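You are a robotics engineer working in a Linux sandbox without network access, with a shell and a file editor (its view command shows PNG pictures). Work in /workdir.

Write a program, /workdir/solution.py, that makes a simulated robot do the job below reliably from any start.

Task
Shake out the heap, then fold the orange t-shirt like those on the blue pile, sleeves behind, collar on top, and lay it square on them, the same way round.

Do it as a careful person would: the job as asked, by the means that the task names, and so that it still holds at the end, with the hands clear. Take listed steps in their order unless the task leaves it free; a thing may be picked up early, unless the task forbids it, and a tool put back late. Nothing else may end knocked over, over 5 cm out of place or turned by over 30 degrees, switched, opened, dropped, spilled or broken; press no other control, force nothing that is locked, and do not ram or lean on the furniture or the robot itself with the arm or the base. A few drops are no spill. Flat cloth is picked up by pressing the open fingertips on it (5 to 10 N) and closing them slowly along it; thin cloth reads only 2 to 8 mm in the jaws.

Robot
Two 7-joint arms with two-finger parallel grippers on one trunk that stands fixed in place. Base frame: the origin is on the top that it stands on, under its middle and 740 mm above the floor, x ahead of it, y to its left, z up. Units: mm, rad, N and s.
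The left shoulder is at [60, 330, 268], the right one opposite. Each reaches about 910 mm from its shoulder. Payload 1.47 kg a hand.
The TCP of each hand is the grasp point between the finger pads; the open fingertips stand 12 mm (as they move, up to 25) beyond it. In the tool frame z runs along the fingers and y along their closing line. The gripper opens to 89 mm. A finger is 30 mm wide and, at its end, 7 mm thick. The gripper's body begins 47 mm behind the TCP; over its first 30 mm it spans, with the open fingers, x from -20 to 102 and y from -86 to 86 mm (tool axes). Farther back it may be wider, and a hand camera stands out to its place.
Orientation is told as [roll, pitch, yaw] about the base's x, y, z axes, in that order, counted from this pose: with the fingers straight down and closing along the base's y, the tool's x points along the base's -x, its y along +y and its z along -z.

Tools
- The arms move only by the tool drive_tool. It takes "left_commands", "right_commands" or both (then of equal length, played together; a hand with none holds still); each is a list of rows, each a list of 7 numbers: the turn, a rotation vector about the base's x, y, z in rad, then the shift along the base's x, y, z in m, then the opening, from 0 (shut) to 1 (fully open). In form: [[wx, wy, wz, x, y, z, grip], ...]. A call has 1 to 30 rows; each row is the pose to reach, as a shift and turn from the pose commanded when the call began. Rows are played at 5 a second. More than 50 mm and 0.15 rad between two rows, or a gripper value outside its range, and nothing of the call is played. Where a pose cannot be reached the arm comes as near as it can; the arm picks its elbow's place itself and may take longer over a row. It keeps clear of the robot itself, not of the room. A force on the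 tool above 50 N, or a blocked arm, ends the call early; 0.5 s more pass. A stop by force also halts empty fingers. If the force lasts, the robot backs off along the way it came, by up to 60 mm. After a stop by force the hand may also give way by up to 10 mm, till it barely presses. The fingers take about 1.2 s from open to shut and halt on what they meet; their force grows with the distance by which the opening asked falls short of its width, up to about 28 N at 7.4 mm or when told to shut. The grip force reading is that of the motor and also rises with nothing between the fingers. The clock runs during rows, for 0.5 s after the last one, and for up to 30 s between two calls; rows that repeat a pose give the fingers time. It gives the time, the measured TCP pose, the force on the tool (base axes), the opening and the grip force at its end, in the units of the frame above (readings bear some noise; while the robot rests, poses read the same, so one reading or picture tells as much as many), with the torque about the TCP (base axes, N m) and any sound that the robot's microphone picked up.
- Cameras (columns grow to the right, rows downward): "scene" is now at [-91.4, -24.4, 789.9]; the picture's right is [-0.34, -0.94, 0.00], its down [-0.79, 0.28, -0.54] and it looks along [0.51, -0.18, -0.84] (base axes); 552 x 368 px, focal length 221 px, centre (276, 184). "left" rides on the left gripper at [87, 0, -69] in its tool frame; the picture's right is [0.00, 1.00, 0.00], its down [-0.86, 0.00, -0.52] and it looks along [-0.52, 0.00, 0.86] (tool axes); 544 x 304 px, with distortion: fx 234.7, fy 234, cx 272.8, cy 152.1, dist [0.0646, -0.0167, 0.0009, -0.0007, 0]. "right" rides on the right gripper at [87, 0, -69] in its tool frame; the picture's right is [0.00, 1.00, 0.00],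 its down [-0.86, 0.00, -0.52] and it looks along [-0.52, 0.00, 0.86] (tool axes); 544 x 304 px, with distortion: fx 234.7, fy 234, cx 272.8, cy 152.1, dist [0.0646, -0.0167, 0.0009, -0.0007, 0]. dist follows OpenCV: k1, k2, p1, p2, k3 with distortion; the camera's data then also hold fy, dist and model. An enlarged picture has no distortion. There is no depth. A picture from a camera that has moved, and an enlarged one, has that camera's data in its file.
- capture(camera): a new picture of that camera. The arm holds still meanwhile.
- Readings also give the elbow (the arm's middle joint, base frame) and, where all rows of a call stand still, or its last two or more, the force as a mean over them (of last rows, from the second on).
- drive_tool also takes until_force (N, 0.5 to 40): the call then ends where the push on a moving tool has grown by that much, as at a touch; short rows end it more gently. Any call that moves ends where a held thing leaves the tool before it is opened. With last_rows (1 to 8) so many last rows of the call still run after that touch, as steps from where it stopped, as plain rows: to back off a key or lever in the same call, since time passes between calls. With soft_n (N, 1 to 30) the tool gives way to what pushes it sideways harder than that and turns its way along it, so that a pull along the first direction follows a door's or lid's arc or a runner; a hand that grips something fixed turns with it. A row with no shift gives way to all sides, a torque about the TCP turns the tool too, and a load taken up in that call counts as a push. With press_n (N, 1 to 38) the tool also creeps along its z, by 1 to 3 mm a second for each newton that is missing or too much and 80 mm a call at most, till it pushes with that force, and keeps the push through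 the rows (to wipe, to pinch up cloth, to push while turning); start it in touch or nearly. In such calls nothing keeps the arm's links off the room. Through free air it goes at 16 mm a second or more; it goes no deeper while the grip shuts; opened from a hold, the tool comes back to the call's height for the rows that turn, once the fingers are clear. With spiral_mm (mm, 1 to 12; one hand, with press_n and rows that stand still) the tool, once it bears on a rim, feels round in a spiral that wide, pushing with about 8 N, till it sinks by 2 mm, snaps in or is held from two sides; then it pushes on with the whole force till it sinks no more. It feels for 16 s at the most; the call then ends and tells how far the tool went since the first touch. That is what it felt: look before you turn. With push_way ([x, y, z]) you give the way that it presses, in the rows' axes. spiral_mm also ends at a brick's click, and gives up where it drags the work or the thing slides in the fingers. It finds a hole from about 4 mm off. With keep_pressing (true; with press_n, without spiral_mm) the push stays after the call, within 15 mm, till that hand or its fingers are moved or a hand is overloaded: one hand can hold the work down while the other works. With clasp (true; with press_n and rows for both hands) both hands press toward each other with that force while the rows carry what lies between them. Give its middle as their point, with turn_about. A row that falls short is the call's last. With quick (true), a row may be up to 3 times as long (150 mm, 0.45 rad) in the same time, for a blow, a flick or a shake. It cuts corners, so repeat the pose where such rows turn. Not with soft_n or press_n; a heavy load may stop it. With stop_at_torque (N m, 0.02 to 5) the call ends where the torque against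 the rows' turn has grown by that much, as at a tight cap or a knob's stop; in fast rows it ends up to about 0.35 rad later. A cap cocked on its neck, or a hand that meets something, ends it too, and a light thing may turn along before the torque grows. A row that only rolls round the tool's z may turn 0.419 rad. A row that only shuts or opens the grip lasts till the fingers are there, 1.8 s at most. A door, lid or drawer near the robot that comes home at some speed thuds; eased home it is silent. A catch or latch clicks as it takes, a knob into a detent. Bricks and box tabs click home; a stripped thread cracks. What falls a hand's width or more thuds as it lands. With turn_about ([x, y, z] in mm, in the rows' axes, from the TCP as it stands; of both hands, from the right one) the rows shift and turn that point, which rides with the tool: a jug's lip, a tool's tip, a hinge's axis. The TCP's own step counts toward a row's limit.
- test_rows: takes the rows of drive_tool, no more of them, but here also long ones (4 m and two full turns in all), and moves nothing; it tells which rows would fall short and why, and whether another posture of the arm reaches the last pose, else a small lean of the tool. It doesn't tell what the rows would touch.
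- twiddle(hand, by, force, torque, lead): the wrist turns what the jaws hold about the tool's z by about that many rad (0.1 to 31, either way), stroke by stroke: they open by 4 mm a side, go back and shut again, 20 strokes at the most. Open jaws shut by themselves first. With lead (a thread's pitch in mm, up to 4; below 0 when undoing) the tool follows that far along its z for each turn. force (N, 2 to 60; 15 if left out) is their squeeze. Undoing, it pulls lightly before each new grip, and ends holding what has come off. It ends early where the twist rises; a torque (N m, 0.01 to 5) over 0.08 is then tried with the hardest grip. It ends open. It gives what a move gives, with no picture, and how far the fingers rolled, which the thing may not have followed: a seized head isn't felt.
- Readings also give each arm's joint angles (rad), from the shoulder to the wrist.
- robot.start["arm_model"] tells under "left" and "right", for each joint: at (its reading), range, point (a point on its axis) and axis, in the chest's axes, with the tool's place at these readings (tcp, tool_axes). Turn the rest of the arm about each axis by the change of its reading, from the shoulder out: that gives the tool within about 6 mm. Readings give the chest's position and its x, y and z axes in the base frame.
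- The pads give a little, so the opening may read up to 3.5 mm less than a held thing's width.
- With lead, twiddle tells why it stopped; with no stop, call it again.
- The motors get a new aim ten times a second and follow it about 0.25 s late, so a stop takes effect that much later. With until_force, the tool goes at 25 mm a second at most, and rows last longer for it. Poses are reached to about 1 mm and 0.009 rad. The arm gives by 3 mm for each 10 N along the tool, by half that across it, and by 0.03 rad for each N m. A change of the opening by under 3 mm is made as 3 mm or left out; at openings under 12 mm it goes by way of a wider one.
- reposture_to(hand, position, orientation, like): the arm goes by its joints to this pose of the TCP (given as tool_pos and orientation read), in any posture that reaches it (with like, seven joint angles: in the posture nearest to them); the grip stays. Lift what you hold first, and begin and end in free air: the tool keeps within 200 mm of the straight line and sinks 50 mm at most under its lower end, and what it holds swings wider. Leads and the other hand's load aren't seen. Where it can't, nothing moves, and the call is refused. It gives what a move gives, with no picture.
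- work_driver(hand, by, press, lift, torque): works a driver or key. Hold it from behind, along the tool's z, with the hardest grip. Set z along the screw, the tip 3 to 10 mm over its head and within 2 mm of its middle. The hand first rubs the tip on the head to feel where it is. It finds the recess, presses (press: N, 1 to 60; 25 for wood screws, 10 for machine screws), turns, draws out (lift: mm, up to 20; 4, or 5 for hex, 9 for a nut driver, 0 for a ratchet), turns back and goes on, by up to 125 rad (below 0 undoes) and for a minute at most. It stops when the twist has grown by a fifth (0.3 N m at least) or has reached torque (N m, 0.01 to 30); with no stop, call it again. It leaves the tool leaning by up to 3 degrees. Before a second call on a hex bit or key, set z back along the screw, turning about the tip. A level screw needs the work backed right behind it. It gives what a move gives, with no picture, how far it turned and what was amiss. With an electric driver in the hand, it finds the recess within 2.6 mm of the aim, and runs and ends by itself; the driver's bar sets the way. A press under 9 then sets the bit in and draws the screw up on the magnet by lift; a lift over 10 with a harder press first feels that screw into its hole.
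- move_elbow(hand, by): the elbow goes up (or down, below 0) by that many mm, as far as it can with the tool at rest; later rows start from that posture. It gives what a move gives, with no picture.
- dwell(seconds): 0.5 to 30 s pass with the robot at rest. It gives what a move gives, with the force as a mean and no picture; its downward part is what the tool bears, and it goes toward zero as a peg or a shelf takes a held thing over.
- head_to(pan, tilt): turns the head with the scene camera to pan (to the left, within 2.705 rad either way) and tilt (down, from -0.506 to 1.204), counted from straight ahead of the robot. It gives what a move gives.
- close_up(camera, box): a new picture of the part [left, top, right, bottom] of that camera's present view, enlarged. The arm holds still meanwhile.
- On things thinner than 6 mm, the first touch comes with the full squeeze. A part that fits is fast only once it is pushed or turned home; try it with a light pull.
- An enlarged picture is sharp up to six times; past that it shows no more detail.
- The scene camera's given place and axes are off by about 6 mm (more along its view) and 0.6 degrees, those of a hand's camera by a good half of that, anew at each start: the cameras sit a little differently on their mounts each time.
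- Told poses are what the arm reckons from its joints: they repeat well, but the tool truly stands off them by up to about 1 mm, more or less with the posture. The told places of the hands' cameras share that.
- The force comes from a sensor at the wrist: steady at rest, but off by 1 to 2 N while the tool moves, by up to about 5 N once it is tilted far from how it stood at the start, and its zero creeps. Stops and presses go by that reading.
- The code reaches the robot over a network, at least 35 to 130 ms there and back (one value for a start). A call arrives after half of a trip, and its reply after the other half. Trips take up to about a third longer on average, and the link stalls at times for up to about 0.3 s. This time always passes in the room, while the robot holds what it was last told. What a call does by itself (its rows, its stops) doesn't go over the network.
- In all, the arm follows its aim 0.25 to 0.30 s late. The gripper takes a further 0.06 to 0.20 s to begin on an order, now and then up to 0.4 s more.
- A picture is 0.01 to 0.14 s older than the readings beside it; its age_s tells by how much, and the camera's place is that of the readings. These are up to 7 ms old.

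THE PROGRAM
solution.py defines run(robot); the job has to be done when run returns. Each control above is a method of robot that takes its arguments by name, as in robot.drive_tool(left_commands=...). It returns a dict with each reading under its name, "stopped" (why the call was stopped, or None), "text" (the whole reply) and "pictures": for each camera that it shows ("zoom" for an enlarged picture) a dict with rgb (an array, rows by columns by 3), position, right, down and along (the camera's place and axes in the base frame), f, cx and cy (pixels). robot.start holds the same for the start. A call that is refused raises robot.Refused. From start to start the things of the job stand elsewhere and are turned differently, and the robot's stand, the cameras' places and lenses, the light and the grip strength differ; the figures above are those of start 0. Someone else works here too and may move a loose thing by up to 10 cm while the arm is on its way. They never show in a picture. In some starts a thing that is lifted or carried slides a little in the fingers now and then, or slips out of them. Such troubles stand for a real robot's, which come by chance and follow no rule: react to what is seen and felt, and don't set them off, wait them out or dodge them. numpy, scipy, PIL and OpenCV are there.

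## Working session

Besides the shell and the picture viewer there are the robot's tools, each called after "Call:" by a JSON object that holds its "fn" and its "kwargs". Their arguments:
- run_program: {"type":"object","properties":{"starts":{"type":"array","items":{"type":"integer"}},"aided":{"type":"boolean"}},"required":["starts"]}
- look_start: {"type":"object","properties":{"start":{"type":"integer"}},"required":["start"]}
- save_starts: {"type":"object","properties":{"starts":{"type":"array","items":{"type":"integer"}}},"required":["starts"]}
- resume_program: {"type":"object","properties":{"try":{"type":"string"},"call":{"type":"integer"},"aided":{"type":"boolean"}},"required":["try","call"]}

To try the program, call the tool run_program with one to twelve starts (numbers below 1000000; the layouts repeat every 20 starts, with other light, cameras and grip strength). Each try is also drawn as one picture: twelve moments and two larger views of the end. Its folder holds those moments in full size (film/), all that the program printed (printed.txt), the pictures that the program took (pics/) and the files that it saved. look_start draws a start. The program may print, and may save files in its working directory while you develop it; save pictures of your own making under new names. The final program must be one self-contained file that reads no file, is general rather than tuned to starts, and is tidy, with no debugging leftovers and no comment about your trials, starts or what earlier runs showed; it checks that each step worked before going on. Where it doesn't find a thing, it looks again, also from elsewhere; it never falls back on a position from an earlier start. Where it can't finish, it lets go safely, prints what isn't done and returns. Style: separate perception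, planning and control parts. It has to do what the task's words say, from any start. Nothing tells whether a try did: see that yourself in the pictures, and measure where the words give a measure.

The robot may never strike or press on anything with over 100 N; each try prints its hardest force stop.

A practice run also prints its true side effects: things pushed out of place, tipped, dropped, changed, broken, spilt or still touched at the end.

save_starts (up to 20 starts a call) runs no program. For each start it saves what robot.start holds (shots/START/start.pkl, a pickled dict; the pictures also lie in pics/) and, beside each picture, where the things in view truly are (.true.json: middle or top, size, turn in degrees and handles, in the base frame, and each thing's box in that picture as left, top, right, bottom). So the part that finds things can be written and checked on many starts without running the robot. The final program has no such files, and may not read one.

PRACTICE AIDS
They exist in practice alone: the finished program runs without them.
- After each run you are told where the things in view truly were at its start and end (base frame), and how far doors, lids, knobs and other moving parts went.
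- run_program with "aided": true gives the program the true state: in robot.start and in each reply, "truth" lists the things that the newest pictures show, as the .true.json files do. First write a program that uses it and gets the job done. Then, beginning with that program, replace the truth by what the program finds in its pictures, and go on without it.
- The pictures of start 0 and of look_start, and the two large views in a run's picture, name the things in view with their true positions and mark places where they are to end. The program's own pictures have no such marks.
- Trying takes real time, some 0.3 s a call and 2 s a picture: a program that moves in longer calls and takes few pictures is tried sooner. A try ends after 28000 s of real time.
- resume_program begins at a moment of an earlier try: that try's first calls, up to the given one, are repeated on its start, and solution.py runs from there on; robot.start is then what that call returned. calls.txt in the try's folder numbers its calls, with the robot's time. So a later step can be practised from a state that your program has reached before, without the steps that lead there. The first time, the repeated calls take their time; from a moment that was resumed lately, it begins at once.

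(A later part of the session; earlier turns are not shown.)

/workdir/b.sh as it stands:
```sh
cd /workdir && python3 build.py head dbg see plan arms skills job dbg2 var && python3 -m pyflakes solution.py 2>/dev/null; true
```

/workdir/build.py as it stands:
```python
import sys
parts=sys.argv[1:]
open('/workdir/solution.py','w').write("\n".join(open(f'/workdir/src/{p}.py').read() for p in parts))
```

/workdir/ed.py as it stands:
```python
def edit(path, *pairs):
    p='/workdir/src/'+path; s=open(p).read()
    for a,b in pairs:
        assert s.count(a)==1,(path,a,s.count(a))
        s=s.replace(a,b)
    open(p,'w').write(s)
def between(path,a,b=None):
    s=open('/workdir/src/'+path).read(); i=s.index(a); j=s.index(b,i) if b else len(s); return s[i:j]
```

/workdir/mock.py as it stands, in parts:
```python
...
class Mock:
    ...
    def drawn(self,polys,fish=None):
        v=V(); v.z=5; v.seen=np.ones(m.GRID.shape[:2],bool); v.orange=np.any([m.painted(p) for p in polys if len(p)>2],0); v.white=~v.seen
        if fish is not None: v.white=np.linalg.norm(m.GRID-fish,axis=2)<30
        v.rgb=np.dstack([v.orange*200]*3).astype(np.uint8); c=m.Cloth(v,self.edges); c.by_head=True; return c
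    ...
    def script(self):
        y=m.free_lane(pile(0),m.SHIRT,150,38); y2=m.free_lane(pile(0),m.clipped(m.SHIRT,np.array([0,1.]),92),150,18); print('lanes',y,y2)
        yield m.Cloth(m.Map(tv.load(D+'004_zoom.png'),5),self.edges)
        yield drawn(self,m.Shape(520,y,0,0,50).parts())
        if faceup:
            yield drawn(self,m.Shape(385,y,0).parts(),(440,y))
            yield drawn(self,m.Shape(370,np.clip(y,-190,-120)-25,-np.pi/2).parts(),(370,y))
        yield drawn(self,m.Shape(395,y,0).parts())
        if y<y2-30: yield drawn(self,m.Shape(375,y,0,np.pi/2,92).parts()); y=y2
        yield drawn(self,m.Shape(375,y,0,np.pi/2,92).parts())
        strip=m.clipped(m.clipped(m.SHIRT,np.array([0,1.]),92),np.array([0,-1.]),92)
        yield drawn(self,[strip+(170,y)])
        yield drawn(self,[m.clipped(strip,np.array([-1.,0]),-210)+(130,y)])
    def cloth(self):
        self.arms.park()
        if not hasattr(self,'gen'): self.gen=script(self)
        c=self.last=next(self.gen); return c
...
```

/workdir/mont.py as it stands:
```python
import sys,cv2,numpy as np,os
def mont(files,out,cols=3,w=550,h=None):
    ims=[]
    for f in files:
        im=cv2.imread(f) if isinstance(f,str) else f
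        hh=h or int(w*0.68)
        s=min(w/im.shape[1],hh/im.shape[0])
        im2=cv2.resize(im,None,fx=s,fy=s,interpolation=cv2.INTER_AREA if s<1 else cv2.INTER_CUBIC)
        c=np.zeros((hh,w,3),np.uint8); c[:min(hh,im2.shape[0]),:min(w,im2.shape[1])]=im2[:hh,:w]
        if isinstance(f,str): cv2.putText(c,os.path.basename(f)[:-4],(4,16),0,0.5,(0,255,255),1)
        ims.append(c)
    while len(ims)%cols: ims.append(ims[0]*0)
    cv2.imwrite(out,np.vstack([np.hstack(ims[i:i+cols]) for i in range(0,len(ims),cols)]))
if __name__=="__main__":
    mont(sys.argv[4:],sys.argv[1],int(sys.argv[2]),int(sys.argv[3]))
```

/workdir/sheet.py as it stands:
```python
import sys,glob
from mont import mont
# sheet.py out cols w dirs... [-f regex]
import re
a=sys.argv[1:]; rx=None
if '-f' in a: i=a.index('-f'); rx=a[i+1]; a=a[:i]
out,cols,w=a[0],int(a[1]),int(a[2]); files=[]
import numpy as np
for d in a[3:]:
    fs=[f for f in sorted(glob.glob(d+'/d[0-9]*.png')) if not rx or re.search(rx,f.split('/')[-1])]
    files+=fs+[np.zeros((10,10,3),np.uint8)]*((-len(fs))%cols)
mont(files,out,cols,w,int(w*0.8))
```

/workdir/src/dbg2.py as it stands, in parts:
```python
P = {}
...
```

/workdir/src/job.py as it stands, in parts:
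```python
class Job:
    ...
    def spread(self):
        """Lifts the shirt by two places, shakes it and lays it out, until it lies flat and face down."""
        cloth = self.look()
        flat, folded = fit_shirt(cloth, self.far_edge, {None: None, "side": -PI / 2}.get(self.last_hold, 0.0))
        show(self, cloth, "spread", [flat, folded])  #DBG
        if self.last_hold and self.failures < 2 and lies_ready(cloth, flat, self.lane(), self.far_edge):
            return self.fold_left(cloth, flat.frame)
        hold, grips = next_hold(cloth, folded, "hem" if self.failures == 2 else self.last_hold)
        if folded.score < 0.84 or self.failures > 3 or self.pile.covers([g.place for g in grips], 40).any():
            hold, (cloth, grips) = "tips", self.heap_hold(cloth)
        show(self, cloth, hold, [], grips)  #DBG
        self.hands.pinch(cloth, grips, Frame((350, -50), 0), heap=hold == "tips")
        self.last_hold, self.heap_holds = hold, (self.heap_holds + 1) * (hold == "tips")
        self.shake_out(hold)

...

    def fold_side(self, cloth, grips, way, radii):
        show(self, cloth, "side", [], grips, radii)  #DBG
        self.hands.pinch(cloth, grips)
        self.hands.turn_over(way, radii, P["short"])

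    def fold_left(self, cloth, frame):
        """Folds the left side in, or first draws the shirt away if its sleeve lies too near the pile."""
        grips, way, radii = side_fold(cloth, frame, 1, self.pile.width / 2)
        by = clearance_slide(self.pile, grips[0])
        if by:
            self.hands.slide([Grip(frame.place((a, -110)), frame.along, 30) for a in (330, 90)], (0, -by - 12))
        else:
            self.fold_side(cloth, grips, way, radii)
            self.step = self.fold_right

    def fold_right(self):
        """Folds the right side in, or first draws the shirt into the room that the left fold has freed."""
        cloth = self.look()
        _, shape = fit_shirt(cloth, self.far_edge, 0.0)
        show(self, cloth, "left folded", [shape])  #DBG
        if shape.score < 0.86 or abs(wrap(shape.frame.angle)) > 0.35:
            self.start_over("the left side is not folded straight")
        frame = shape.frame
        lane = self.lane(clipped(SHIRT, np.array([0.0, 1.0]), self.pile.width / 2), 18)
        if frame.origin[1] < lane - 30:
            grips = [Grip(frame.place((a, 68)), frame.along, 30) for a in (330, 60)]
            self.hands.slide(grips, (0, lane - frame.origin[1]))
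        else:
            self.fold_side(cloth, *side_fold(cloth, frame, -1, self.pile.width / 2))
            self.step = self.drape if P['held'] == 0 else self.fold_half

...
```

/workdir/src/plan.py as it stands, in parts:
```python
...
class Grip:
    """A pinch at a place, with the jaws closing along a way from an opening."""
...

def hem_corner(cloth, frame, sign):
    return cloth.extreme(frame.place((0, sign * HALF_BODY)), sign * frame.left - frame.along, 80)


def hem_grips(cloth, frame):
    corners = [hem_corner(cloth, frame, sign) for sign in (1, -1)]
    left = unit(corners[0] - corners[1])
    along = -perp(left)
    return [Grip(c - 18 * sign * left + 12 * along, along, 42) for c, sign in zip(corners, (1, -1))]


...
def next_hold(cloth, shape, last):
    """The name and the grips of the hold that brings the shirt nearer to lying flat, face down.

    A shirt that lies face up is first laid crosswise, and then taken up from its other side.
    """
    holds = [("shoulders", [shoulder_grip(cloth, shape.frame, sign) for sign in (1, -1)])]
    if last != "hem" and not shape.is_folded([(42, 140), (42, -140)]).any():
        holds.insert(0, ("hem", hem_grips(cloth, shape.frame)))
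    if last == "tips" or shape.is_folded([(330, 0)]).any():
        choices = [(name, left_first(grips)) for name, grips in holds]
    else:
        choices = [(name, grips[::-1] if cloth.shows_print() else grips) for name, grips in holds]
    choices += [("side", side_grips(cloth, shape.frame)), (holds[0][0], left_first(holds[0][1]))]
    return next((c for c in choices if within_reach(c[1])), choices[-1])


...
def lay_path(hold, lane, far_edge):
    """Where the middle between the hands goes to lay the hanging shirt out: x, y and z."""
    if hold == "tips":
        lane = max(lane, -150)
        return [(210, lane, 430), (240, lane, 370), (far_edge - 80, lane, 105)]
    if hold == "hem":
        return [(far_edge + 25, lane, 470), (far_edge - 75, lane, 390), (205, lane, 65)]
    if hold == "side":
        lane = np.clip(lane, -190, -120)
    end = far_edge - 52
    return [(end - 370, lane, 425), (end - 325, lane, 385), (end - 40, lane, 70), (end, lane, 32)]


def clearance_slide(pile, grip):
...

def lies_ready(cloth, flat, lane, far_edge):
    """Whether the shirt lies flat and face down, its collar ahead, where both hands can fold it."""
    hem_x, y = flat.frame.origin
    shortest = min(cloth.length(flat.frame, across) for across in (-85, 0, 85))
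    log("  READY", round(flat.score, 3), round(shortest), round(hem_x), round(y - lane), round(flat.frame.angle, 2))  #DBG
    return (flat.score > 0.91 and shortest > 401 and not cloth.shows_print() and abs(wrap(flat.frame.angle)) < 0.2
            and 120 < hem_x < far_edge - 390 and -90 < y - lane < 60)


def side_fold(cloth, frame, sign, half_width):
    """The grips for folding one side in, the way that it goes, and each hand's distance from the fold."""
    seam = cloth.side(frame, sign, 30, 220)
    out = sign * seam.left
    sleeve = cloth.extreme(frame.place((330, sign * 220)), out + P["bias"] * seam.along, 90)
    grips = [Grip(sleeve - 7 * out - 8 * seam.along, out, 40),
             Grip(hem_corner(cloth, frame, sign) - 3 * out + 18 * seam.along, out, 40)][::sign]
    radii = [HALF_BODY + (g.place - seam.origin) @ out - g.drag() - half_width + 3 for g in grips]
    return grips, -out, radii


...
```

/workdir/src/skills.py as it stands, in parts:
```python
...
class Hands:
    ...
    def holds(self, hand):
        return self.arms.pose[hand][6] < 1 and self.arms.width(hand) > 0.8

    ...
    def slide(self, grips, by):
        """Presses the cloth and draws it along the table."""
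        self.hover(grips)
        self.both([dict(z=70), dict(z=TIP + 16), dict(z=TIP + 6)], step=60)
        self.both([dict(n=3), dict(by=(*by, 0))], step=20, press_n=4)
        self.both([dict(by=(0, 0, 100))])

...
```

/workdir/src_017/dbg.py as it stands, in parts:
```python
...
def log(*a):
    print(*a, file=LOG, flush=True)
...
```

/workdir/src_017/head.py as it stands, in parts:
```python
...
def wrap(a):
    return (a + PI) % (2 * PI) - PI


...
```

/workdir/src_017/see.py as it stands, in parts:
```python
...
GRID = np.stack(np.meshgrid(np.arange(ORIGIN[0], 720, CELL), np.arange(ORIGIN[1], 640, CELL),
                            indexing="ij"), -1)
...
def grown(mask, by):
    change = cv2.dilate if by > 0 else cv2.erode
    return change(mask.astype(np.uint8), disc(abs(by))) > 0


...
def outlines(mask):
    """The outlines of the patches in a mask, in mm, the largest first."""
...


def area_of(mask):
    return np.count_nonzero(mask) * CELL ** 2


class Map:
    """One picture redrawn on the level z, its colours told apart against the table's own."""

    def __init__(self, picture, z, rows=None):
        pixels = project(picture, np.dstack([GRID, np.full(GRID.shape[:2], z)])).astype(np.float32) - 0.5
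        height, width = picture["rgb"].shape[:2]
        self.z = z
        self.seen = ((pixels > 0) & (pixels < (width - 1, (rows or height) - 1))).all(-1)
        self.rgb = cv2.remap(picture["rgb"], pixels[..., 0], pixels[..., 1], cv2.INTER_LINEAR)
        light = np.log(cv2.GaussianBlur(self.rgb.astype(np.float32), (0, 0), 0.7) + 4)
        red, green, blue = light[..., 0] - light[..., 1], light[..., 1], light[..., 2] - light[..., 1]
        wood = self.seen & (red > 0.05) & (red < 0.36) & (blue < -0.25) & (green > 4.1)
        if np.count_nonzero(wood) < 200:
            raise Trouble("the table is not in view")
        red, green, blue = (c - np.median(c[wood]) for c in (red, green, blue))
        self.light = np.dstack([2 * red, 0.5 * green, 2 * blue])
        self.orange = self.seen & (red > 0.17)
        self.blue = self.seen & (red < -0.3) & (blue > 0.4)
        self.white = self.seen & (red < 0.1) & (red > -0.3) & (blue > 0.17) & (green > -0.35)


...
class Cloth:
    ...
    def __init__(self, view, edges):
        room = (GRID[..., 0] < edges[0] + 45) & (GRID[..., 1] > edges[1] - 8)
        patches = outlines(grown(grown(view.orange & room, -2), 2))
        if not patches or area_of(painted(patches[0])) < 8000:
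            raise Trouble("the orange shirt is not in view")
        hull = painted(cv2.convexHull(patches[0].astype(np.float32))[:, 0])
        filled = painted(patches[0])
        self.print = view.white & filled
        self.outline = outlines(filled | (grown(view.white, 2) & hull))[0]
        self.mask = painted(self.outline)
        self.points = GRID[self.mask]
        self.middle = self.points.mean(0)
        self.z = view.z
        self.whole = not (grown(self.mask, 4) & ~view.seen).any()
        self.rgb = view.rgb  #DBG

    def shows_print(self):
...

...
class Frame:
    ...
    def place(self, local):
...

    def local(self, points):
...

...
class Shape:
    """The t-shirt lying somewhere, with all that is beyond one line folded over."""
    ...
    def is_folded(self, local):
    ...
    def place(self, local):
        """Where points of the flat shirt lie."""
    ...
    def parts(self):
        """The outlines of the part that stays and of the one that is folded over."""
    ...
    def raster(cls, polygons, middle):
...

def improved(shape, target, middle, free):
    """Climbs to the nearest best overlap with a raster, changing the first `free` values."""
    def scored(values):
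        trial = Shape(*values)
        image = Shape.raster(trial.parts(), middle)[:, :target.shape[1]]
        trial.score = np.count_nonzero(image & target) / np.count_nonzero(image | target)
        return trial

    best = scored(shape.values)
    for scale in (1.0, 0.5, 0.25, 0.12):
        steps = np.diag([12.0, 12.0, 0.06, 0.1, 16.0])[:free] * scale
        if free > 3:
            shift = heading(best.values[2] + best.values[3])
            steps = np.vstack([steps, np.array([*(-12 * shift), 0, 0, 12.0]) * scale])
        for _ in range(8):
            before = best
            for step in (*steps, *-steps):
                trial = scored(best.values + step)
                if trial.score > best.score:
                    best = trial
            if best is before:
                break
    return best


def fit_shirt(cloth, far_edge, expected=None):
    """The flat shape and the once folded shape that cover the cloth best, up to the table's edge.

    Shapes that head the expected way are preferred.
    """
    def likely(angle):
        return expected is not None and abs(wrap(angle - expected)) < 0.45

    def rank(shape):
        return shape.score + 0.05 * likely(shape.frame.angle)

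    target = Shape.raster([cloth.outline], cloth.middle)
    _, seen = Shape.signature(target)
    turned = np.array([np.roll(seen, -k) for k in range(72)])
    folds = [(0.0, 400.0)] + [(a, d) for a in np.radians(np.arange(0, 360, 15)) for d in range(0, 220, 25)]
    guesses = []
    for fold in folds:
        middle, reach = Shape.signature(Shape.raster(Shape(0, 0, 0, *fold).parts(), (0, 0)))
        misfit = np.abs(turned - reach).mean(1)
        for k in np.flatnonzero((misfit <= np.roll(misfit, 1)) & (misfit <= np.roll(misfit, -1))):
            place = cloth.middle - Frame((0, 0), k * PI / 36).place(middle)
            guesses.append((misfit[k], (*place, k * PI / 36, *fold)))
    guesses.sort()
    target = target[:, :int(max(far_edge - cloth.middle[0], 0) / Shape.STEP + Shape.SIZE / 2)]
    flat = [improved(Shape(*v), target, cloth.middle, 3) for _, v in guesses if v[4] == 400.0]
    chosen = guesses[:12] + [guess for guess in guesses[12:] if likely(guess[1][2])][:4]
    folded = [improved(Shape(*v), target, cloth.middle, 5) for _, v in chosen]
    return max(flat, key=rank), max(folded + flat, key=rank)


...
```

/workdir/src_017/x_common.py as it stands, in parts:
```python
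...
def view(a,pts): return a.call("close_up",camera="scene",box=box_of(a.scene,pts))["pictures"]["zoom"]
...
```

View /workdir/s.png

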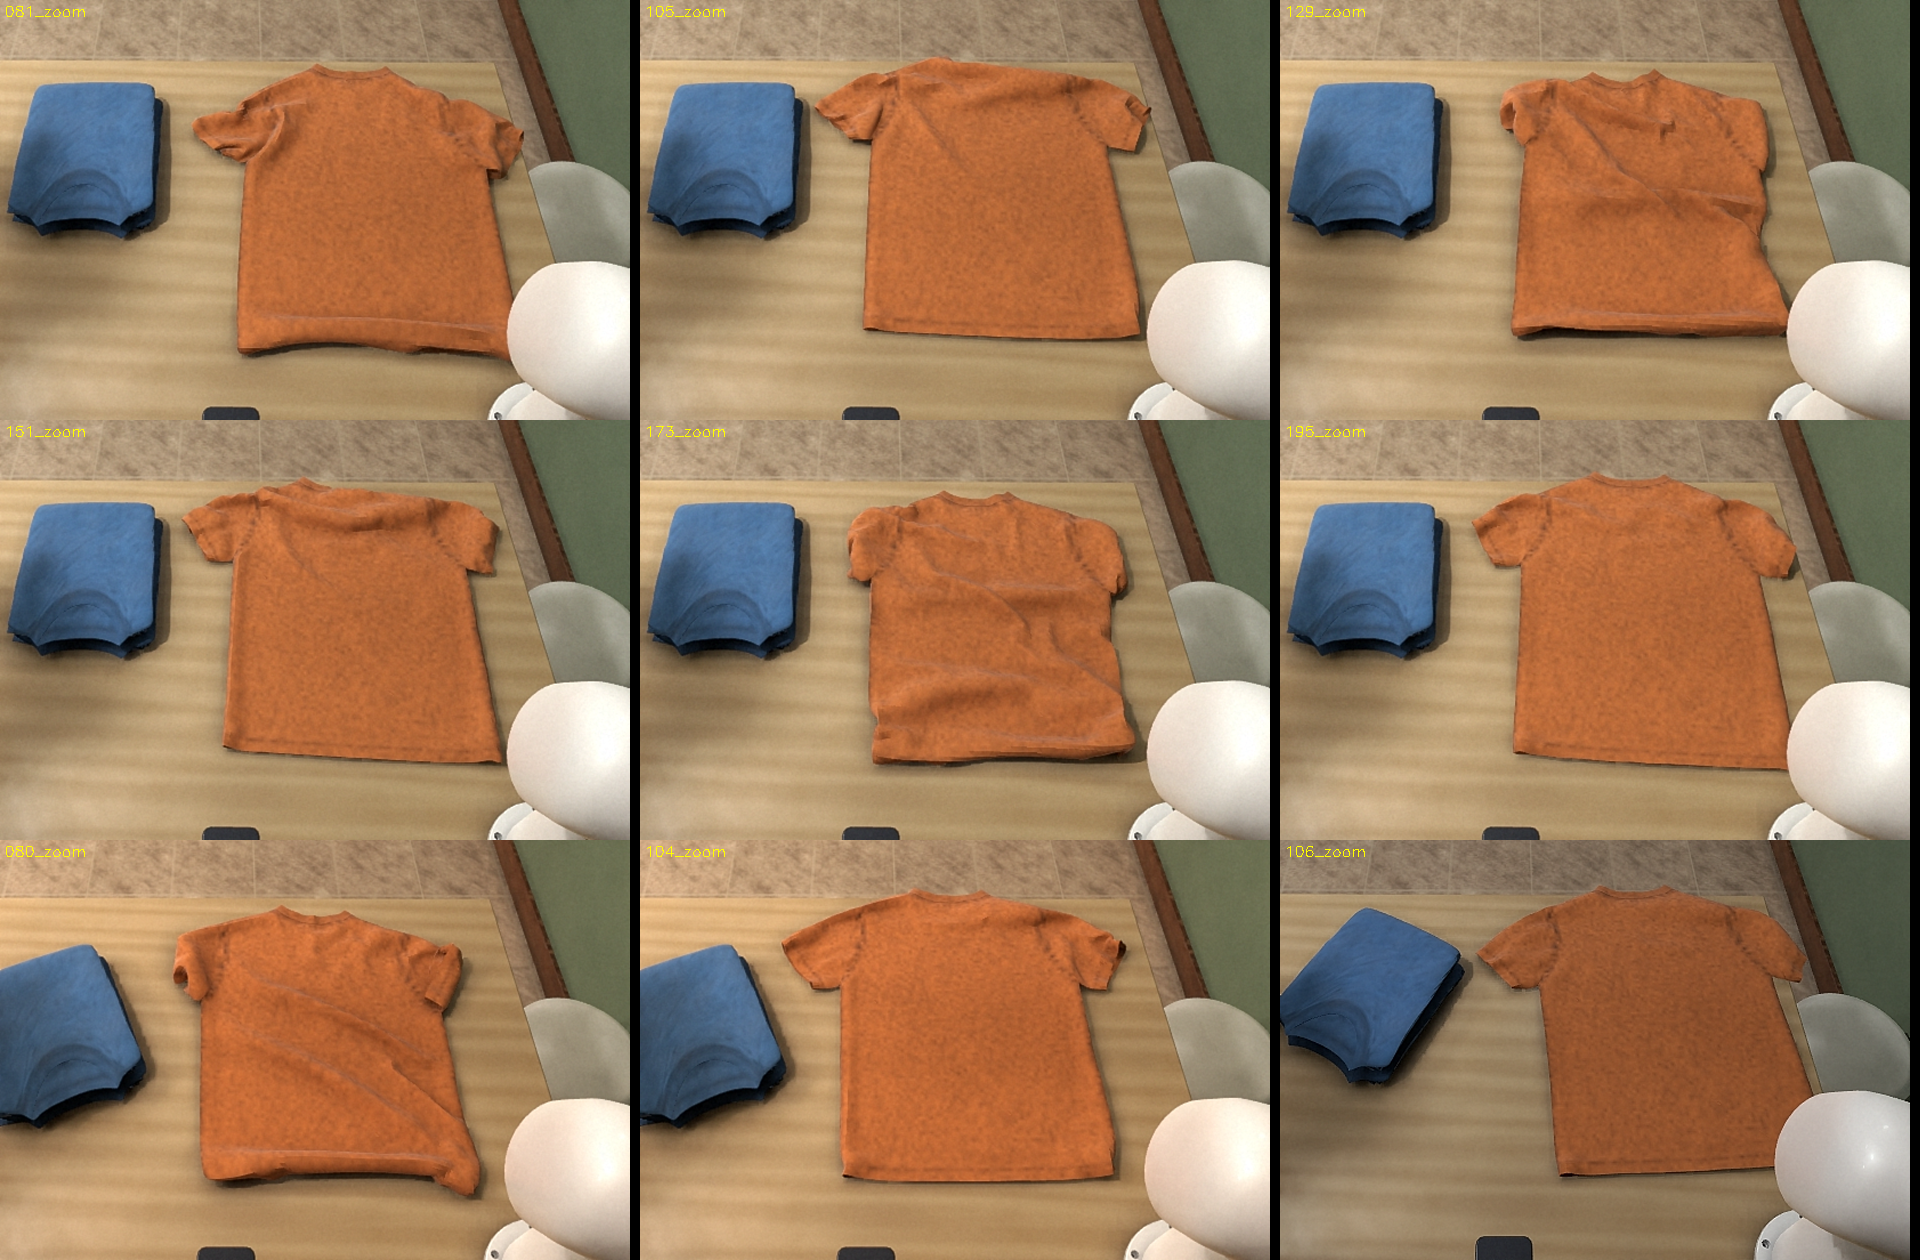

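```bash
cd /workdir && python3 - <<'EOF'
import glob,cv2,numpy as np,random
random.seed(1)
for cam in ('left','right','zoom'):
    fs=glob.glob(f'runs/0[01]*/pics/*_{cam}.png'); random.shuffle(fs); R=[];O=[]
    for f in fs[:250]:
        im=cv2.imread(f)[...,::-1].astype(np.float32)[:165 if cam!='zoom' else None]; L=np.log(cv2.GaussianBlur(im,(0,0),1)+4)
        r,g,b=L[...,0]-L[...,1],L[...,1],L[...,2]-L[...,1]
        w=(r>0.05)&(r<0.36)&(b<-0.25)&(g>4.1); o=r>0.45
        if w.sum()>3000: R.append([np.median(c[w]) for c in (r,g,b)])
        if o.sum()>3000: O.append([np.median(c[o]) for c in (r,g,b)])
    print(cam,'wood',np.percentile(R,[0,5,50,95,100],axis=0).round(2).T.tolist()); print('  orange',np.percentile(O,[0,5,50,95,100],axis=0).round(2).T.tolist())
EOF
python3 -c "
from mont import mont
mont(['runs/017_start132/pics/125_left.png','runs/017_start132/pics/126_right.png'],'s.png',2,544,304)"
```

```text
left wood [[0.13, 0.16, 0.21, 0.26, 0.29], [4.32, 4.62, 4.95, 5.2, 5.34], [-0.42, -0.38, -0.33, -0.28, -0.26]]
  orange [[0.48, 0.51, 0.57, 0.63, 0.66], [3.62, 4.18, 4.54, 4.81, 4.92], [-0.67, -0.64, -0.58, -0.48, -0.45]]
right wood [[0.14, 0.16, 0.2, 0.26, 0.33], [4.19, 4.4, 4.79, 5.14, 5.26], [-0.47, -0.39, -0.33, -0.28, -0.26]]
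  orange [[0.49, 0.53, 0.58, 0.65, 0.7], [3.43, 3.74, 4.32, 4.77, 5.05], [-0.8, -0.71, -0.6, -0.5, -0.47]]
zoom wood [[0.12, 0.12, 0.19, 0.25, 0.28], [4.62, 4.68, 4.91, 5.11, 5.26], [-0.38, -0.36, -0.31, -0.28, -0.27]]
  orange [[0.48, 0.51, 0.59, 0.69, 0.78], [3.31, 3.56, 4.47, 4.7, 4.75], [-0.9, -0.8, -0.58, -0.52, -0.51]]
```

View /workdir/s.png

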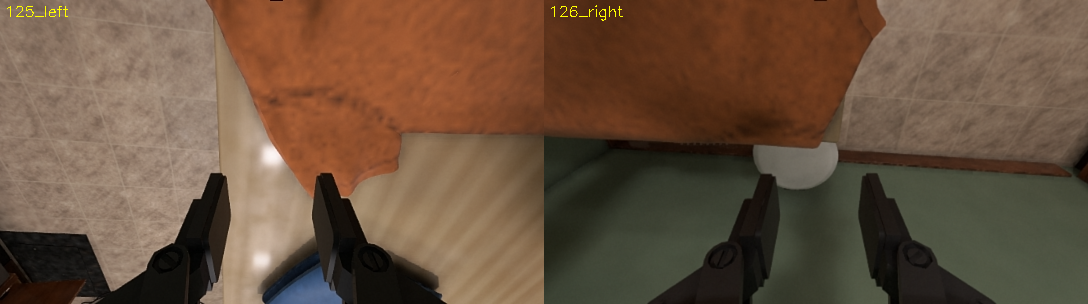

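```bash
cd /workdir && cat > e2.py <<'EOF'
from ed import edit, between
edit('see.py',
 (between('see.py','        wood = self.seen &','        self.light = np.dstack'),
  '''        wood = self.seen & (red > 0.05) & (red < 0.36) & (blue < -0.2) & (green > 4.1)
        red, green, blue = (c - (np.median(c[wood]) if area_of(wood) > 2000 else usual)
                            for c, usual in zip((red, green, blue), self.WOOD))
'''),
 ('''    """One picture redrawn on the level z, its colours told apart against the table's own."""
''','''    """One picture redrawn on the level z, its colours told apart against the table's own."""

    WOOD = (0.2, 4.85, -0.32)        # log of red over green, of green, and of blue over green
'''),
 ('''        self.whole = not''','''        on_table = (GRID[..., 0] < edges[0]) & (GRID[..., 1] > edges[1])
        self.known = on_table & view.seen & (self.mask | ~grown(view.white, 4))
        self.whole = not'''),
 ('''def improved(shape, target, middle, free):
    """Climbs to the nearest best overlap with a raster, changing the first `free` values."""''',
  '''def improved(shape, target, known, middle, free):
    """Climbs to the nearest best overlap with the known part of a raster, changing the first `free` values."""'''),
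 ('image = Shape.raster(trial.parts(), middle)[:, :target.shape[1]]','image = Shape.raster(trial.parts(), middle) & known'),
 ('''def fit_shirt(cloth, far_edge, expected=None):
    """The flat shape and the once folded shape that cover the cloth best, up to the table's edge.
''','''def fit_shirt(cloth, expected=None):
    """The flat shape and the once folded shape that cover the cloth best, as far as the table is in view.
'''),
 (between('see.py','    target = target[:, :int(max(far_edge','    return max(flat, key=rank)'),
  '''    known = Shape.raster(outlines(cloth.known)[:1], cloth.middle)
    target &= known
    flat = [improved(Shape(*v), target, known, cloth.middle, 3) for _, v in guesses if v[4] == 400.0]
    chosen = guesses[:12] + [guess for guess in guesses[12:] if likely(guess[1][2])][:4]
    folded = [improved(Shape(*v), target, known, cloth.middle, 5) for _, v in chosen]
'''))
edit('plan.py',
 ('''    if last != "hem" and not shape.is_folded([(42, 140), (42, -140)]).any():
        holds.insert(0, ("hem", hem_grips(cloth, shape.frame)))
''','''    if last != "hem" and not shape.is_folded([(42, 140), (42, -140)]).any():
        holds.insert(int(last == "side"), ("hem", hem_grips(cloth, shape.frame)))
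'''),
 ('''    if hold == "side":
        lane = np.clip(lane, -190, -120)
    end = far_edge - 52
    return [(end - 370, lane, 425), (end - 325, lane, 385), (end - 40, lane, 70), (end, lane, 32)]
''','''    if hold == "side":
        lane, end = np.clip(lane, -190, -120), far_edge - 52
        return [(end - 370, lane, 425), (end - 325, lane, 385), (end - 40, lane, 70), (end, lane, 32)]
    end = far_edge + P["edge"]
    return [(end - 385, lane, 435), (end - 345, lane, 395), (end - 60, lane, 100), (end, lane, 85), (end, lane, 32)]
'''),
 (between('plan.py','def lies_ready','def side_fold'),'''def lies_flat(cloth, flat, lane):
    """Whether the shirt lies flat and face down in its lane, with its collar ahead."""
    log("  READY", round(flat.score, 3), round(flat.frame.origin[0]), round(flat.frame.origin[1] - lane), round(flat.frame.angle, 2))  #DBG
    return (flat.score > 0.925 and not cloth.shows_print() and abs(wrap(flat.frame.angle)) < 0.2
            and flat.frame.origin[0] > 125 and -100 < flat.frame.origin[1] - lane < 60)


def collar_is_out(cloth, frame, far_edge):
    """Whether the shirt has its full length, or hangs over the table's edge."""
    ends = np.array([cloth.end(frame, across) for across in (-85, 0, 85)])
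    log("  COLLAR", frame.local(ends)[:, 0].round(), ends[:, 0].round(), far_edge)  #DBG
    return ((frame.local(ends)[:, 0] > 408) | (ends[:, 0] > far_edge - 3)).all()


'''))
edit('job.py',
 ('fit_shirt(cloth, self.far_edge, {None','fit_shirt(cloth, {None'),
 ('fit_shirt(cloth, self.far_edge, 0.0)','fit_shirt(cloth, 0.0)'),
 ('''        if self.last_hold and self.failures < 2 and lies_ready(cloth, flat, self.lane(), self.far_edge):
            return self.fold_left(cloth, flat.frame)
''','''        if self.last_hold == "shoulders" and self.failures < 2 and lies_flat(cloth, flat, self.lane()):
            beyond = flat.frame.origin[0] - (self.far_edge - 422)
            if beyond > 20:
                return self.draw_back(flat.frame, beyond)
            if collar_is_out(cloth, flat.frame, self.far_edge):
                return self.fold_left(cloth, flat.frame)
'''),
 ('''    def fold_side(self''','''    def draw_back(self, frame, by):
        """Draws the shirt by its hem off the table's edge, where its collar hangs."""
        grips = [Grip(frame.place((45, across)), frame.along, 30) for across in (120, -120)]
        self.hands.slide(grips, -by * frame.along)

    def fold_side(self'''),
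 ('(0, -by - 12))','(0, -by - 6))'))
edit('plan.py',('def hem_corner(cloth','def hem_corner(cloth'))
EOF
python3 e2.py && cat > src/var.py <<'EOF'
FIRST_RUN = 18
VARIANTS = dict(bias=[0.4], inset=[10, 16], open=[42, 50], level=[6], low=[16], sweep=[25], taut=[4], brush=[8], short=[0.3], end=[127], shoulder=[152], redo=[0], steps=[14],
  held=[-1, 1], more=[8], past=[0], touch=[15], resume=["fold_half"], last=["fold"], edge=[-12, -12, 0, 0, 10, 10])
EOF
sh b.sh; python3 - <<'EOF'
import re
s=open('/workdir/mock.py').read()
s=s.replace("""        yield drawn(self,m.Shape(395,y,0).parts())
""","""        yield drawn(self,m.Shape(395,y,0).parts())
        yield drawn(self,m.Shape(440,y,0).parts())
        yield drawn(self,m.Shape(385,y,0).parts())
""").replace("""            yield drawn(self,m.Shape(370,np.clip(y,-190,-120)-25,-np.pi/2).parts(),(370,y))
        yield""","""            yield drawn(self,m.Shape(370,np.clip(y,-190,-120)-25,-np.pi/2).parts(),(370,y))
        else: yield""")
open('/workdir/mock.py','w').write(s)
EOF
for a in "0 375 380 124" "20 346 220 112" "40 405 191 90 f"; do python3 mock.py $a; grep -E 'SHOW|TROUBLE|READY|COLLAR|Error|File' tmp/mock_start${a%% *}/log.txt | cut -c1-110; done
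```

```text
lanes -20.0 -20.0
[]
mock ok 215.20000000000013
  SHOW 1 spread 0.340 0.527 [ 333. -160.   13.    0.  400.] [ 658. -300.  160.   90.    0.] print 0.0
  SHOW 2 tips  print 0.0
  SHOW 3 spread 0.842 0.995 [293. -20.   0.   0. 400.] [294. -19.   0.   0.  50.] print 0.0
  SHOW 4 hem  print 0.0
  SHOW 5 spread 0.994 0.994 [169. -19.   0.   0. 400.] [170. -19.   0.  76. 244.] print 0.0
  SHOW 6 shoulders  print 0.0
  SHOW 7 spread 0.993 0.995 [218. -19.   0.   0. 400.] [216. -18.   0. 109. 216.] print 0.0
  READY 0.993 218 1 0.0
  SHOW 8 spread 0.993 0.994 [160. -19.   0.   0. 400.] [160. -20.   0.  75. 243.] print 0.0
  READY 0.993 160 1 0.0
  COLLAR [430. 428. 428.] [590. 588. 588.] 594.0
  SHOW 9 side 105 46 print 0.0
  SHOW 10 left folded 0.995 [151. -21.   0.  90.  92.] print 0.0
  SHOW 11 side 44 105 print 0.0
  SHOW 12 strip 446 184 97 print 0.0
  SHOW 14 half 199 print 0.0
  SHOW 15 packet 236 184 94 print 0.0
  SHOW 17 stack 203 print 0.0
lanes -120.0 -30.0
[]
mock ok 230.80000000000013
  SHOW 1 spread 0.340 0.527 [ 333. -160.   13.    0.  400.] [ 658. -300.  160.   90.    0.] print 0.0
  SHOW 2 tips  print 0.0
  SHOW 3 spread 0.842 0.995 [ 293. -120.    0.    0.  400.] [ 294. -119.    0.    0.   50.] print 0.0
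  SHOW 4 hem  print 0.0
  SHOW 5 spread 0.994 0.994 [ 169. -119.    0.    0.  400.] [ 170. -119.    0.   76.  244.] print 0.0
  SHOW 6 shoulders  print 0.0
  SHOW 7 spread 0.993 0.995 [ 218. -119.    0.    0.  400.] [ 216. -118.    0.  109.  216.] print 0.0
  READY 0.993 218 1 0.0
  SHOW 8 spread 0.993 0.994 [ 160. -119.    0.    0.  400.] [ 160. -120.    0.   75.  243.] print 0.0
  READY 0.993 160 1 0.0
  COLLAR [430. 428. 428.] [590. 588. 588.] 594.0
  SHOW 9 side 105 46 print 0.0
  SHOW 10 left folded 0.995 [ 151. -121.    0.   90.   92.] print 0.0
  SHOW 11 left folded 0.997 [151. -31.   0.  90.  90.] print 0.0
  SHOW 12 side 45 106 print 0.0
  SHOW 13 strip 446 184 97 print 0.0
  SHOW 15 half 199 print 0.0
  SHOW 16 packet 236 184 94 print 0.0
  SHOW 18 stack 177 print 0.0
lanes -170.0 -20.0
[]
mock ok 276.80000000000024
  SHOW 1 spread 0.340 0.527 [ 333. -160.   13.    0.  400.] [ 658. -300.  160.   90.    0.] print 0.0
  SHOW 2 tips  print 0.0
  SHOW 3 spread 0.844 0.997 [ 293. -170.    0.    0.  400.] [ 294. -169.    0.    0.   50.] print 0.0
  SHOW 4 hem  print 0.0
  SHOW 5 spread 0.997 0.997 [ 161. -169.    0.    0.  400.] [ 161. -169.    0.   76.  242.] print 2788.0
  SHOW 6 side  print 2788.0
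  SHOW 7 spread 0.996 0.996 [371.  30. -90.   0. 400.] [371.  30. -90.  79. 238.] print 2788.0
  SHOW 8 hem  print 2788.0
  SHOW 9 spread 0.997 0.998 [ 219. -169.    0.    0.  400.] [ 216. -169.    0.    0.  201.] print 0.0
  SHOW 10 shoulders  print 0.0
  SHOW 11 spread 0.997 0.997 [ 161. -169.    0.    0.  400.] [ 161. -169.    0.   76.  242.] print 0.0
  READY 0.997 161 1 0.0
  COLLAR [429. 427. 427.] [590. 588. 588.] 594.0
  SHOW 12 side 106 47 print 0.0
  SHOW 13 left folded 0.997 [ 151. -171.    0.   90.   90.] print 0.0
  SHOW 14 left folded 0.995 [151. -21.   0.  90.  92.] print 0.0
  SHOW 15 side 44 105 print 0.0
  SHOW 16 strip 446 184 97 print 0.0
  SHOW 18 half 199 print 0.0
  SHOW 19 packet 236 184 94 print 0.0
  SHOW 21 stack 203 print 0.0
```

```bash
cd /workdir && sed -i 's/more=\[8\]/more=[-12]/' src/var.py && sh b.sh
```

```text
(no output)
```

Call:
{"fn": "run_program", "kwargs": {"starts": [132,156,173,180,218,223], "aided": true}}

```text
start 132: the program ran to its end; ended at 366 s after 212 calls; force stops 0; side effects: none; picture: runs/019_start132/film.png
truly, at the start (base frame, mm): orange t-shirt middle [392.0, -119.0, 32.0], its own corners (two of the hem, then the upper outer ends) [[471.0, -115.0, 1.0], [399.0, -124.0, 1.0], [343.0, -21.0, 1.0], [447.0, -196.0, 1.0]], the middle of its top edge [308.0, -97.0, 5.0], 20% lying open; folded blue t-shirt middle [401.0, 180.0, 31.0], turned 61.0 degrees; folded blue t-shirt middle [392.0, 177.0, 10.0], turned 58.0 degrees
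truly, at the end (base frame, mm): orange t-shirt middle [397.0, 181.0, 54.0], its own corners (two of the hem, then the upper outer ends) [[293.0, 140.0, 47.0], [367.0, 270.0, 47.0], [356.0, 178.0, 60.0], [373.0, 220.0, 47.0]], the middle of its top edge [294.0, 241.0, 23.0], 31% lying open; yellow dish towel middle [181.0, 691.0, 29.0], its own corners [[67.0, 745.0, 6.0], [165.0, 699.0, 1.0], [259.0, 643.0, 1.0], [150.0, 630.0, 1.0]], 16% lying open; folded blue t-shirt middle [401.0, 180.0, 31.0], turned 61.0 degrees; folded blue t-shirt middle [392.0, 177.0, 10.0], turned 58.0 degrees
stopped in row 2 (left hand): the arm was blocked (arm near 
[]

start 156: the program ran to its end; ended at 371 s after 211 calls; force stops 0; side effects: none; picture: runs/019_start156/film.png
truly, at the start (base frame, mm): orange t-shirt middle [392.0, -119.0, 32.0], its own corners (two of the hem, then the upper outer ends) [[471.0, -115.0, 1.0], [399.0, -124.0, 1.0], [343.0, -21.0, 1.0], [447.0, -196.0, 1.0]], the middle of its top edge [308.0, -97.0, 5.0], 20% lying open; folded blue t-shirt middle [405.0, 191.0, 31.0], turned 90.0 degrees; folded blue t-shirt middle [395.0, 188.0, 10.0], turned 88.0 degrees
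truly, at the end (base frame, mm): orange t-shirt middle [420.0, 195.0, 58.0], its own corners (two of the hem, then the upper outer ends) [[323.0, 150.0, 57.0], [319.0, 229.0, 53.0], [420.0, 151.0, 70.0], [418.0, 241.0, 62.0]], the middle of its top edge [343.0, 204.0, 47.0], 25% lying open; folded blue t-shirt middle [405.0, 191.0, 31.0], turned 90.0 degrees; yellow dish towel middle [180.0, 691.0, 29.0], its own corners [[67.0, 745.0, 6.0], [165.0, 699.0, 1.0], [259.0, 643.0, 1.0], [150.0, 630.0, 1.0]], 16% lying open; folded blue t-shirt middle [395.0, 188.0, 10.0], turned 88.0 degrees
['its front is not on top', "its edges are off the pile's", "its size is not the pile's"]

start 173: the program ran to its end; ended at 345 s after 199 calls; force stops 0; side effects: none; picture: runs/019_start173/film.png
truly, at the start (base frame, mm): orange t-shirt middle [392.0, -119.0, 32.0], its own corners (two of the hem, then the upper outer ends) [[471.0, -115.0, 1.0], [399.0, -124.0, 1.0], [343.0, -21.0, 1.0], [447.0, -196.0, 1.0]], the middle of its top edge [308.0, -97.0, 5.0], 20% lying open; folded blue t-shirt middle [346.0, 220.0, 31.0], turned 112.0 degrees; folded blue t-shirt middle [338.0, 212.0, 10.0], turned 110.0 degrees
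truly, at the end (base frame, mm): orange t-shirt middle [343.0, 221.0, 54.0], its own corners (two of the hem, then the upper outer ends) [[314.0, 118.0, 49.0], [238.0, 282.0, 37.0], [279.0, 203.0, 52.0], [291.0, 232.0, 51.0]], the middle of its top edge [234.0, 178.0, 30.0], 32% lying open; folded blue t-shirt middle [346.0, 220.0, 31.0], turned 112.0 degrees; folded blue t-shirt middle [338.0, 212.0, 10.0], turned 110.0 degrees; yellow dish towel middle [180.0, 691.0, 29.0], its own corners [[67.0, 745.0, 6.0], [165.0, 699.0, 1.0], [259.0, 643.0, 1.0], [150.0, 630.0, 1.0]], 16% lying open
["its edges are off the pile's", "its size is not the pile's"]

start 180: the program ran to its end; ended at 320 s after 187 calls; force stops 0; side effects: none; picture: runs/019_start180/film.png
truly, at the start (base frame, mm): orange t-shirt middle [392.0, -119.0, 32.0], its own corners (two of the hem, then the upper outer ends) [[471.0, -115.0, 1.0], [399.0, -124.0, 1.0], [343.0, -21.0, 1.0], [447.0, -196.0, 1.0]], the middle of its top edge [308.0, -97.0, 5.0], 20% lying open
truly, at the end (base frame, mm): orange t-shirt middle [394.0, 421.0, 61.0], its own corners (two of the hem, then the upper outer ends) [[350.0, 304.0, 62.0], [298.0, 366.0, 61.0], [418.0, 464.0, 87.0], [406.0, 408.0, 64.0]], the middle of its top edge [320.0, 449.0, 73.0], 26% lying open; folded blue t-shirt middle [375.0, 380.0, 31.0], turned 124.0 degrees; folded blue t-shirt middle [371.0, 375.0, 10.0], turned 121.0 degrees; yellow dish towel middle [180.0, 691.0, 29.0], its own corners [[67.0, 745.0, 6.0], [165.0, 699.0, 1.0], [259.0, 643.0, 1.0], [150.0, 630.0, 1.0]], 16% lying open
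['its front is not on top', "its edges are off the pile's"]

start 218: the program ran to its end; ended at 332 s after 199 calls; force stops 0; side effects: none; picture: runs/019_start218/film.png
truly, at the start (base frame, mm): orange t-shirt middle [392.0, -119.0, 32.0], its own corners (two of the hem, then the upper outer ends) [[471.0, -115.0, 1.0], [399.0, -124.0, 1.0], [343.0, -21.0, 1.0], [447.0, -196.0, 1.0]], the middle of its top edge [308.0, -97.0, 5.0], 20% lying open
truly, at the end (base frame, mm): orange t-shirt middle [392.0, 333.0, 56.0], its own corners (two of the hem, then the upper outer ends) [[297.0, 303.0, 51.0], [356.0, 414.0, 48.0], [314.0, 335.0, 54.0], [376.0, 369.0, 57.0]], the middle of its top edge [289.0, 387.0, 27.0], 29% lying open; folded blue t-shirt middle [396.0, 329.0, 31.0], turned 60.0 degrees; folded blue t-shirt middle [387.0, 326.0, 10.0], turned 58.0 degrees; yellow dish towel middle [180.0, 691.0, 29.0], its own corners [[67.0, 745.0, 6.0], [165.0, 699.0, 1.0], [259.0, 643.0, 1.0], [150.0, 630.0, 1.0]], 16% lying open
[]

start 223: the program ran to its end; ended at 353 s after 211 calls; force stops 0; side effects: none; picture: runs/019_start223/film.png
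truly, at the start (base frame, mm): orange t-shirt middle [392.0, -119.0, 32.0], its own corners (two of the hem, then the upper outer ends) [[471.0, -115.0, 1.0], [399.0, -124.0, 1.0], [343.0, -21.0, 1.0], [447.0, -196.0, 1.0]], the middle of its top edge [308.0, -97.0, 5.0], 20% lying open; folded blue t-shirt middle [419.0, 251.0, 31.0], turned 96.0 degrees; folded blue t-shirt middle [407.0, 242.0, 10.0], turned 93.0 degrees
truly, at the end (base frame, mm): orange t-shirt middle [442.0, 254.0, 58.0], its own corners (two of the hem, then the upper outer ends) [[365.0, 205.0, 50.0], [349.0, 273.0, 56.0], [438.0, 199.0, 68.0], [437.0, 276.0, 65.0]], the middle of its top edge [358.0, 253.0, 52.0], 24% lying open; folded blue t-shirt middle [419.0, 251.0, 31.0], turned 96.0 degrees; folded blue t-shirt middle [407.0, 242.0, 10.0], turned 93.0 degrees; yellow dish towel middle [181.0, 691.0, 29.0], its own corners [[67.0, 745.0, 6.0], [165.0, 699.0, 1.0], [259.0, 643.0, 1.0], [150.0, 630.0, 1.0]], 16% lying open
["its edges are off the pile's", "its size is not the pile's"]
```

```bash
cd /workdir; cat > sm.sh <<'EOF'
for d in runs/$1_*; do echo == $d; grep -E "${2:-SHOW|TROUBLE|FAULTS|AIM|READY|COLLAR}" $d/log.txt | sed -E 's/ print.*//; s/  SHOW //; s/ +/ /g' | cut -c1-${3:-70} | tr '\n' ';'; echo; grep INPILE $d/log.txt | tail -1; done
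EOF
sh sm.sh 019 'strip|packet|stack|half|TROUBLE|FAULTS|READY|COLLAR| side' | grep -v '^$' | sed -E 's/ TRUTH[^;]*;//g'; python3 sheet.py s.png 9 222 runs/019_start{132,173,218,156,180,223} -f 'detail|_h_|result|profile'
```

```text
== runs/019_start132
wall 23:38:00 {'bias': 0.4, 'inset': 10, 'open': 42, 'level': 6, 'low'; READY 0.962 221 -3 0.03; READY 0.966 159 -5 0.03; COLLAR [419. 422. 422.] [580. 580. 578.] 580.0;9 side 104 44;12 side 43 127; TROUBLE stopped in row 2 (left hand): the arm was blocked (arm near t;14 side 45 127;15 strip 436 190 93;17 half 161;18 packet 231 189 91;20 stack 193; FAULTS beyond [[-10.0, 6.0], [8.0, 13.0]] size [-2. 19.] fill 0.88 tu;
  INPILE own [[-75, -87, 47], [-73, 62, 47], [-38, -23, 60], [-43, 21, 47]] box [[93, 87], [-116, 95], [-123, -88], [98, -82]] neck [-123, 1, 23] top 75.0 pile seen [0, 0, 0]
== runs/019_start156
wall 23:38:00 {'bias': 0.4, 'inset': 16, 'open': 50, 'level': 6, 'low'; READY 0.966 221 -18 0.11; READY 0.971 161 -23 0.09; COLLAR [423. 424. 427.] [590. 584. 580.] 582.0; READY 0.972 161 -56 0.1; COLLAR [425. 423. 423.] [592. 582. 574.] 582.0;10 side 131 43;13 side 45 124;14 strip 441 195 93;16 half 173;17 packet 225 201 91;19 stack 168; FAULTS beyond [[-25.0, 5.0], [-13.0, 1.0]] size [-38. 6.] fill 0.93 t;
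  INPILE own [[-82, -41, 57], [-86, 38, 53], [15, -40, 70], [13, 50, 62]] box [[91, -90], [85, 97], [-87, 89], [-81, -102]] neck [-62, 13, 47] top 86.0 pile seen [2, 0, 0]
== runs/019_start173
wall 23:37:59 {'bias': 0.4, 'inset': 10, 'open': 42, 'level': 6, 'low'; READY 0.98 219 -3 0.01; READY 0.979 162 1 -0.01; COLLAR [433. 430. 433.] [594. 592. 596.] 580.0;9 side 112 47;12 side 43 123;13 strip 442 196 94;15 half 168;16 packet 229 192 93;18 stack 191; FAULTS beyond [[-14.0, 25.0], [5.0, 9.0]] size [-8. 34.] fill 0.87 tu;
  INPILE own [[-67, -82, 49], [-76, 97, 37], [-68, 9, 52], [-46, 31, 51]] box [[93, -94], [95, 89], [-103, 119], [-110, -97]] neck [-119, 3, 30] top 77.0 pile seen [1, -2, 1]
== runs/019_start180
wall 23:37:58 {'bias': 0.4, 'inset': 16, 'open': 50, 'level': 6, 'low'; READY 0.964 224 -8 0.07; READY 0.97 169 -13 0.08; COLLAR [426. 427. 429.] [600. 594. 590.] 582.0;9 side 137 47;11 side 51 100;12 strip 441 183 92;14 half 175;15 packet 223 178 93;17 stack 168; FAULTS beyond [[31.0, 21.0], [-27.0, -2.0]] size [ 4. 19.] fill 0.81 ;
  INPILE own [[-63, -49, 62], [-71, 31, 61], [82, 45, 87], [41, 5, 64]] box [[138, -27], [72, 116], [-86, 77], [-67, -92]] neck [-7, 87, 73] top 101.0 pile seen [2, -1, 0]
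== runs/019_start218
wall 23:38:00 {'bias': 0.4, 'inset': 10, 'open': 42, 'level': 6, 'low'; READY 0.977 233 -3 0.01; READY 0.978 160 -2 0.01; COLLAR [425. 426. 422.] [586. 586. 582.] 580.0;9 side 129 44;12 side 46 127;13 strip 436 186 94;15 half 172;16 packet 222 186 90;18 stack 185; FAULTS beyond [[-14.0, 3.0], [7.0, 4.0]] size [-7. 7.] fill 0.91 turn;
  INPILE own [[-72, -72, 51], [-77, 53, 48], [-74, -35, 54], [-37, 24, 57]] box [[92, 87], [-115, 93], [-115, -94], [93, -83]] neck [-121, -3, 27] top 79.0 pile seen [1, -1, 0]
== runs/019_start223
wall 23:38:00 {'bias': 0.4, 'inset': 16, 'open': 50, 'level': 6, 'low'; READY 0.983 240 -1 0.0; READY 0.966 161 -4 0.03; COLLAR [424. 425. 421.] [588. 586. 580.] 580.0; READY 0.966 167 -10 0.0; COLLAR [419. 417. 415.] [586. 584. 582.] 580.0;10 side 130 49;13 side 41 117;14 strip 437 189 94;16 half 169;17 packet 232 190 91;19 stack 171; FAULTS beyond [[-1.0, 10.0], [-31.0, 2.0]] size [-32. 12.] fill 0.9 t;
  INPILE own [[-58, -40, 50], [-67, 29, 56], [13, -53, 68], [20, 22, 65]] box [[113, -82], [92, 95], [-75, 85], [-69, -90]] neck [-60, 8, 52] top 84.0 pile seen [2, -2, 0]
```

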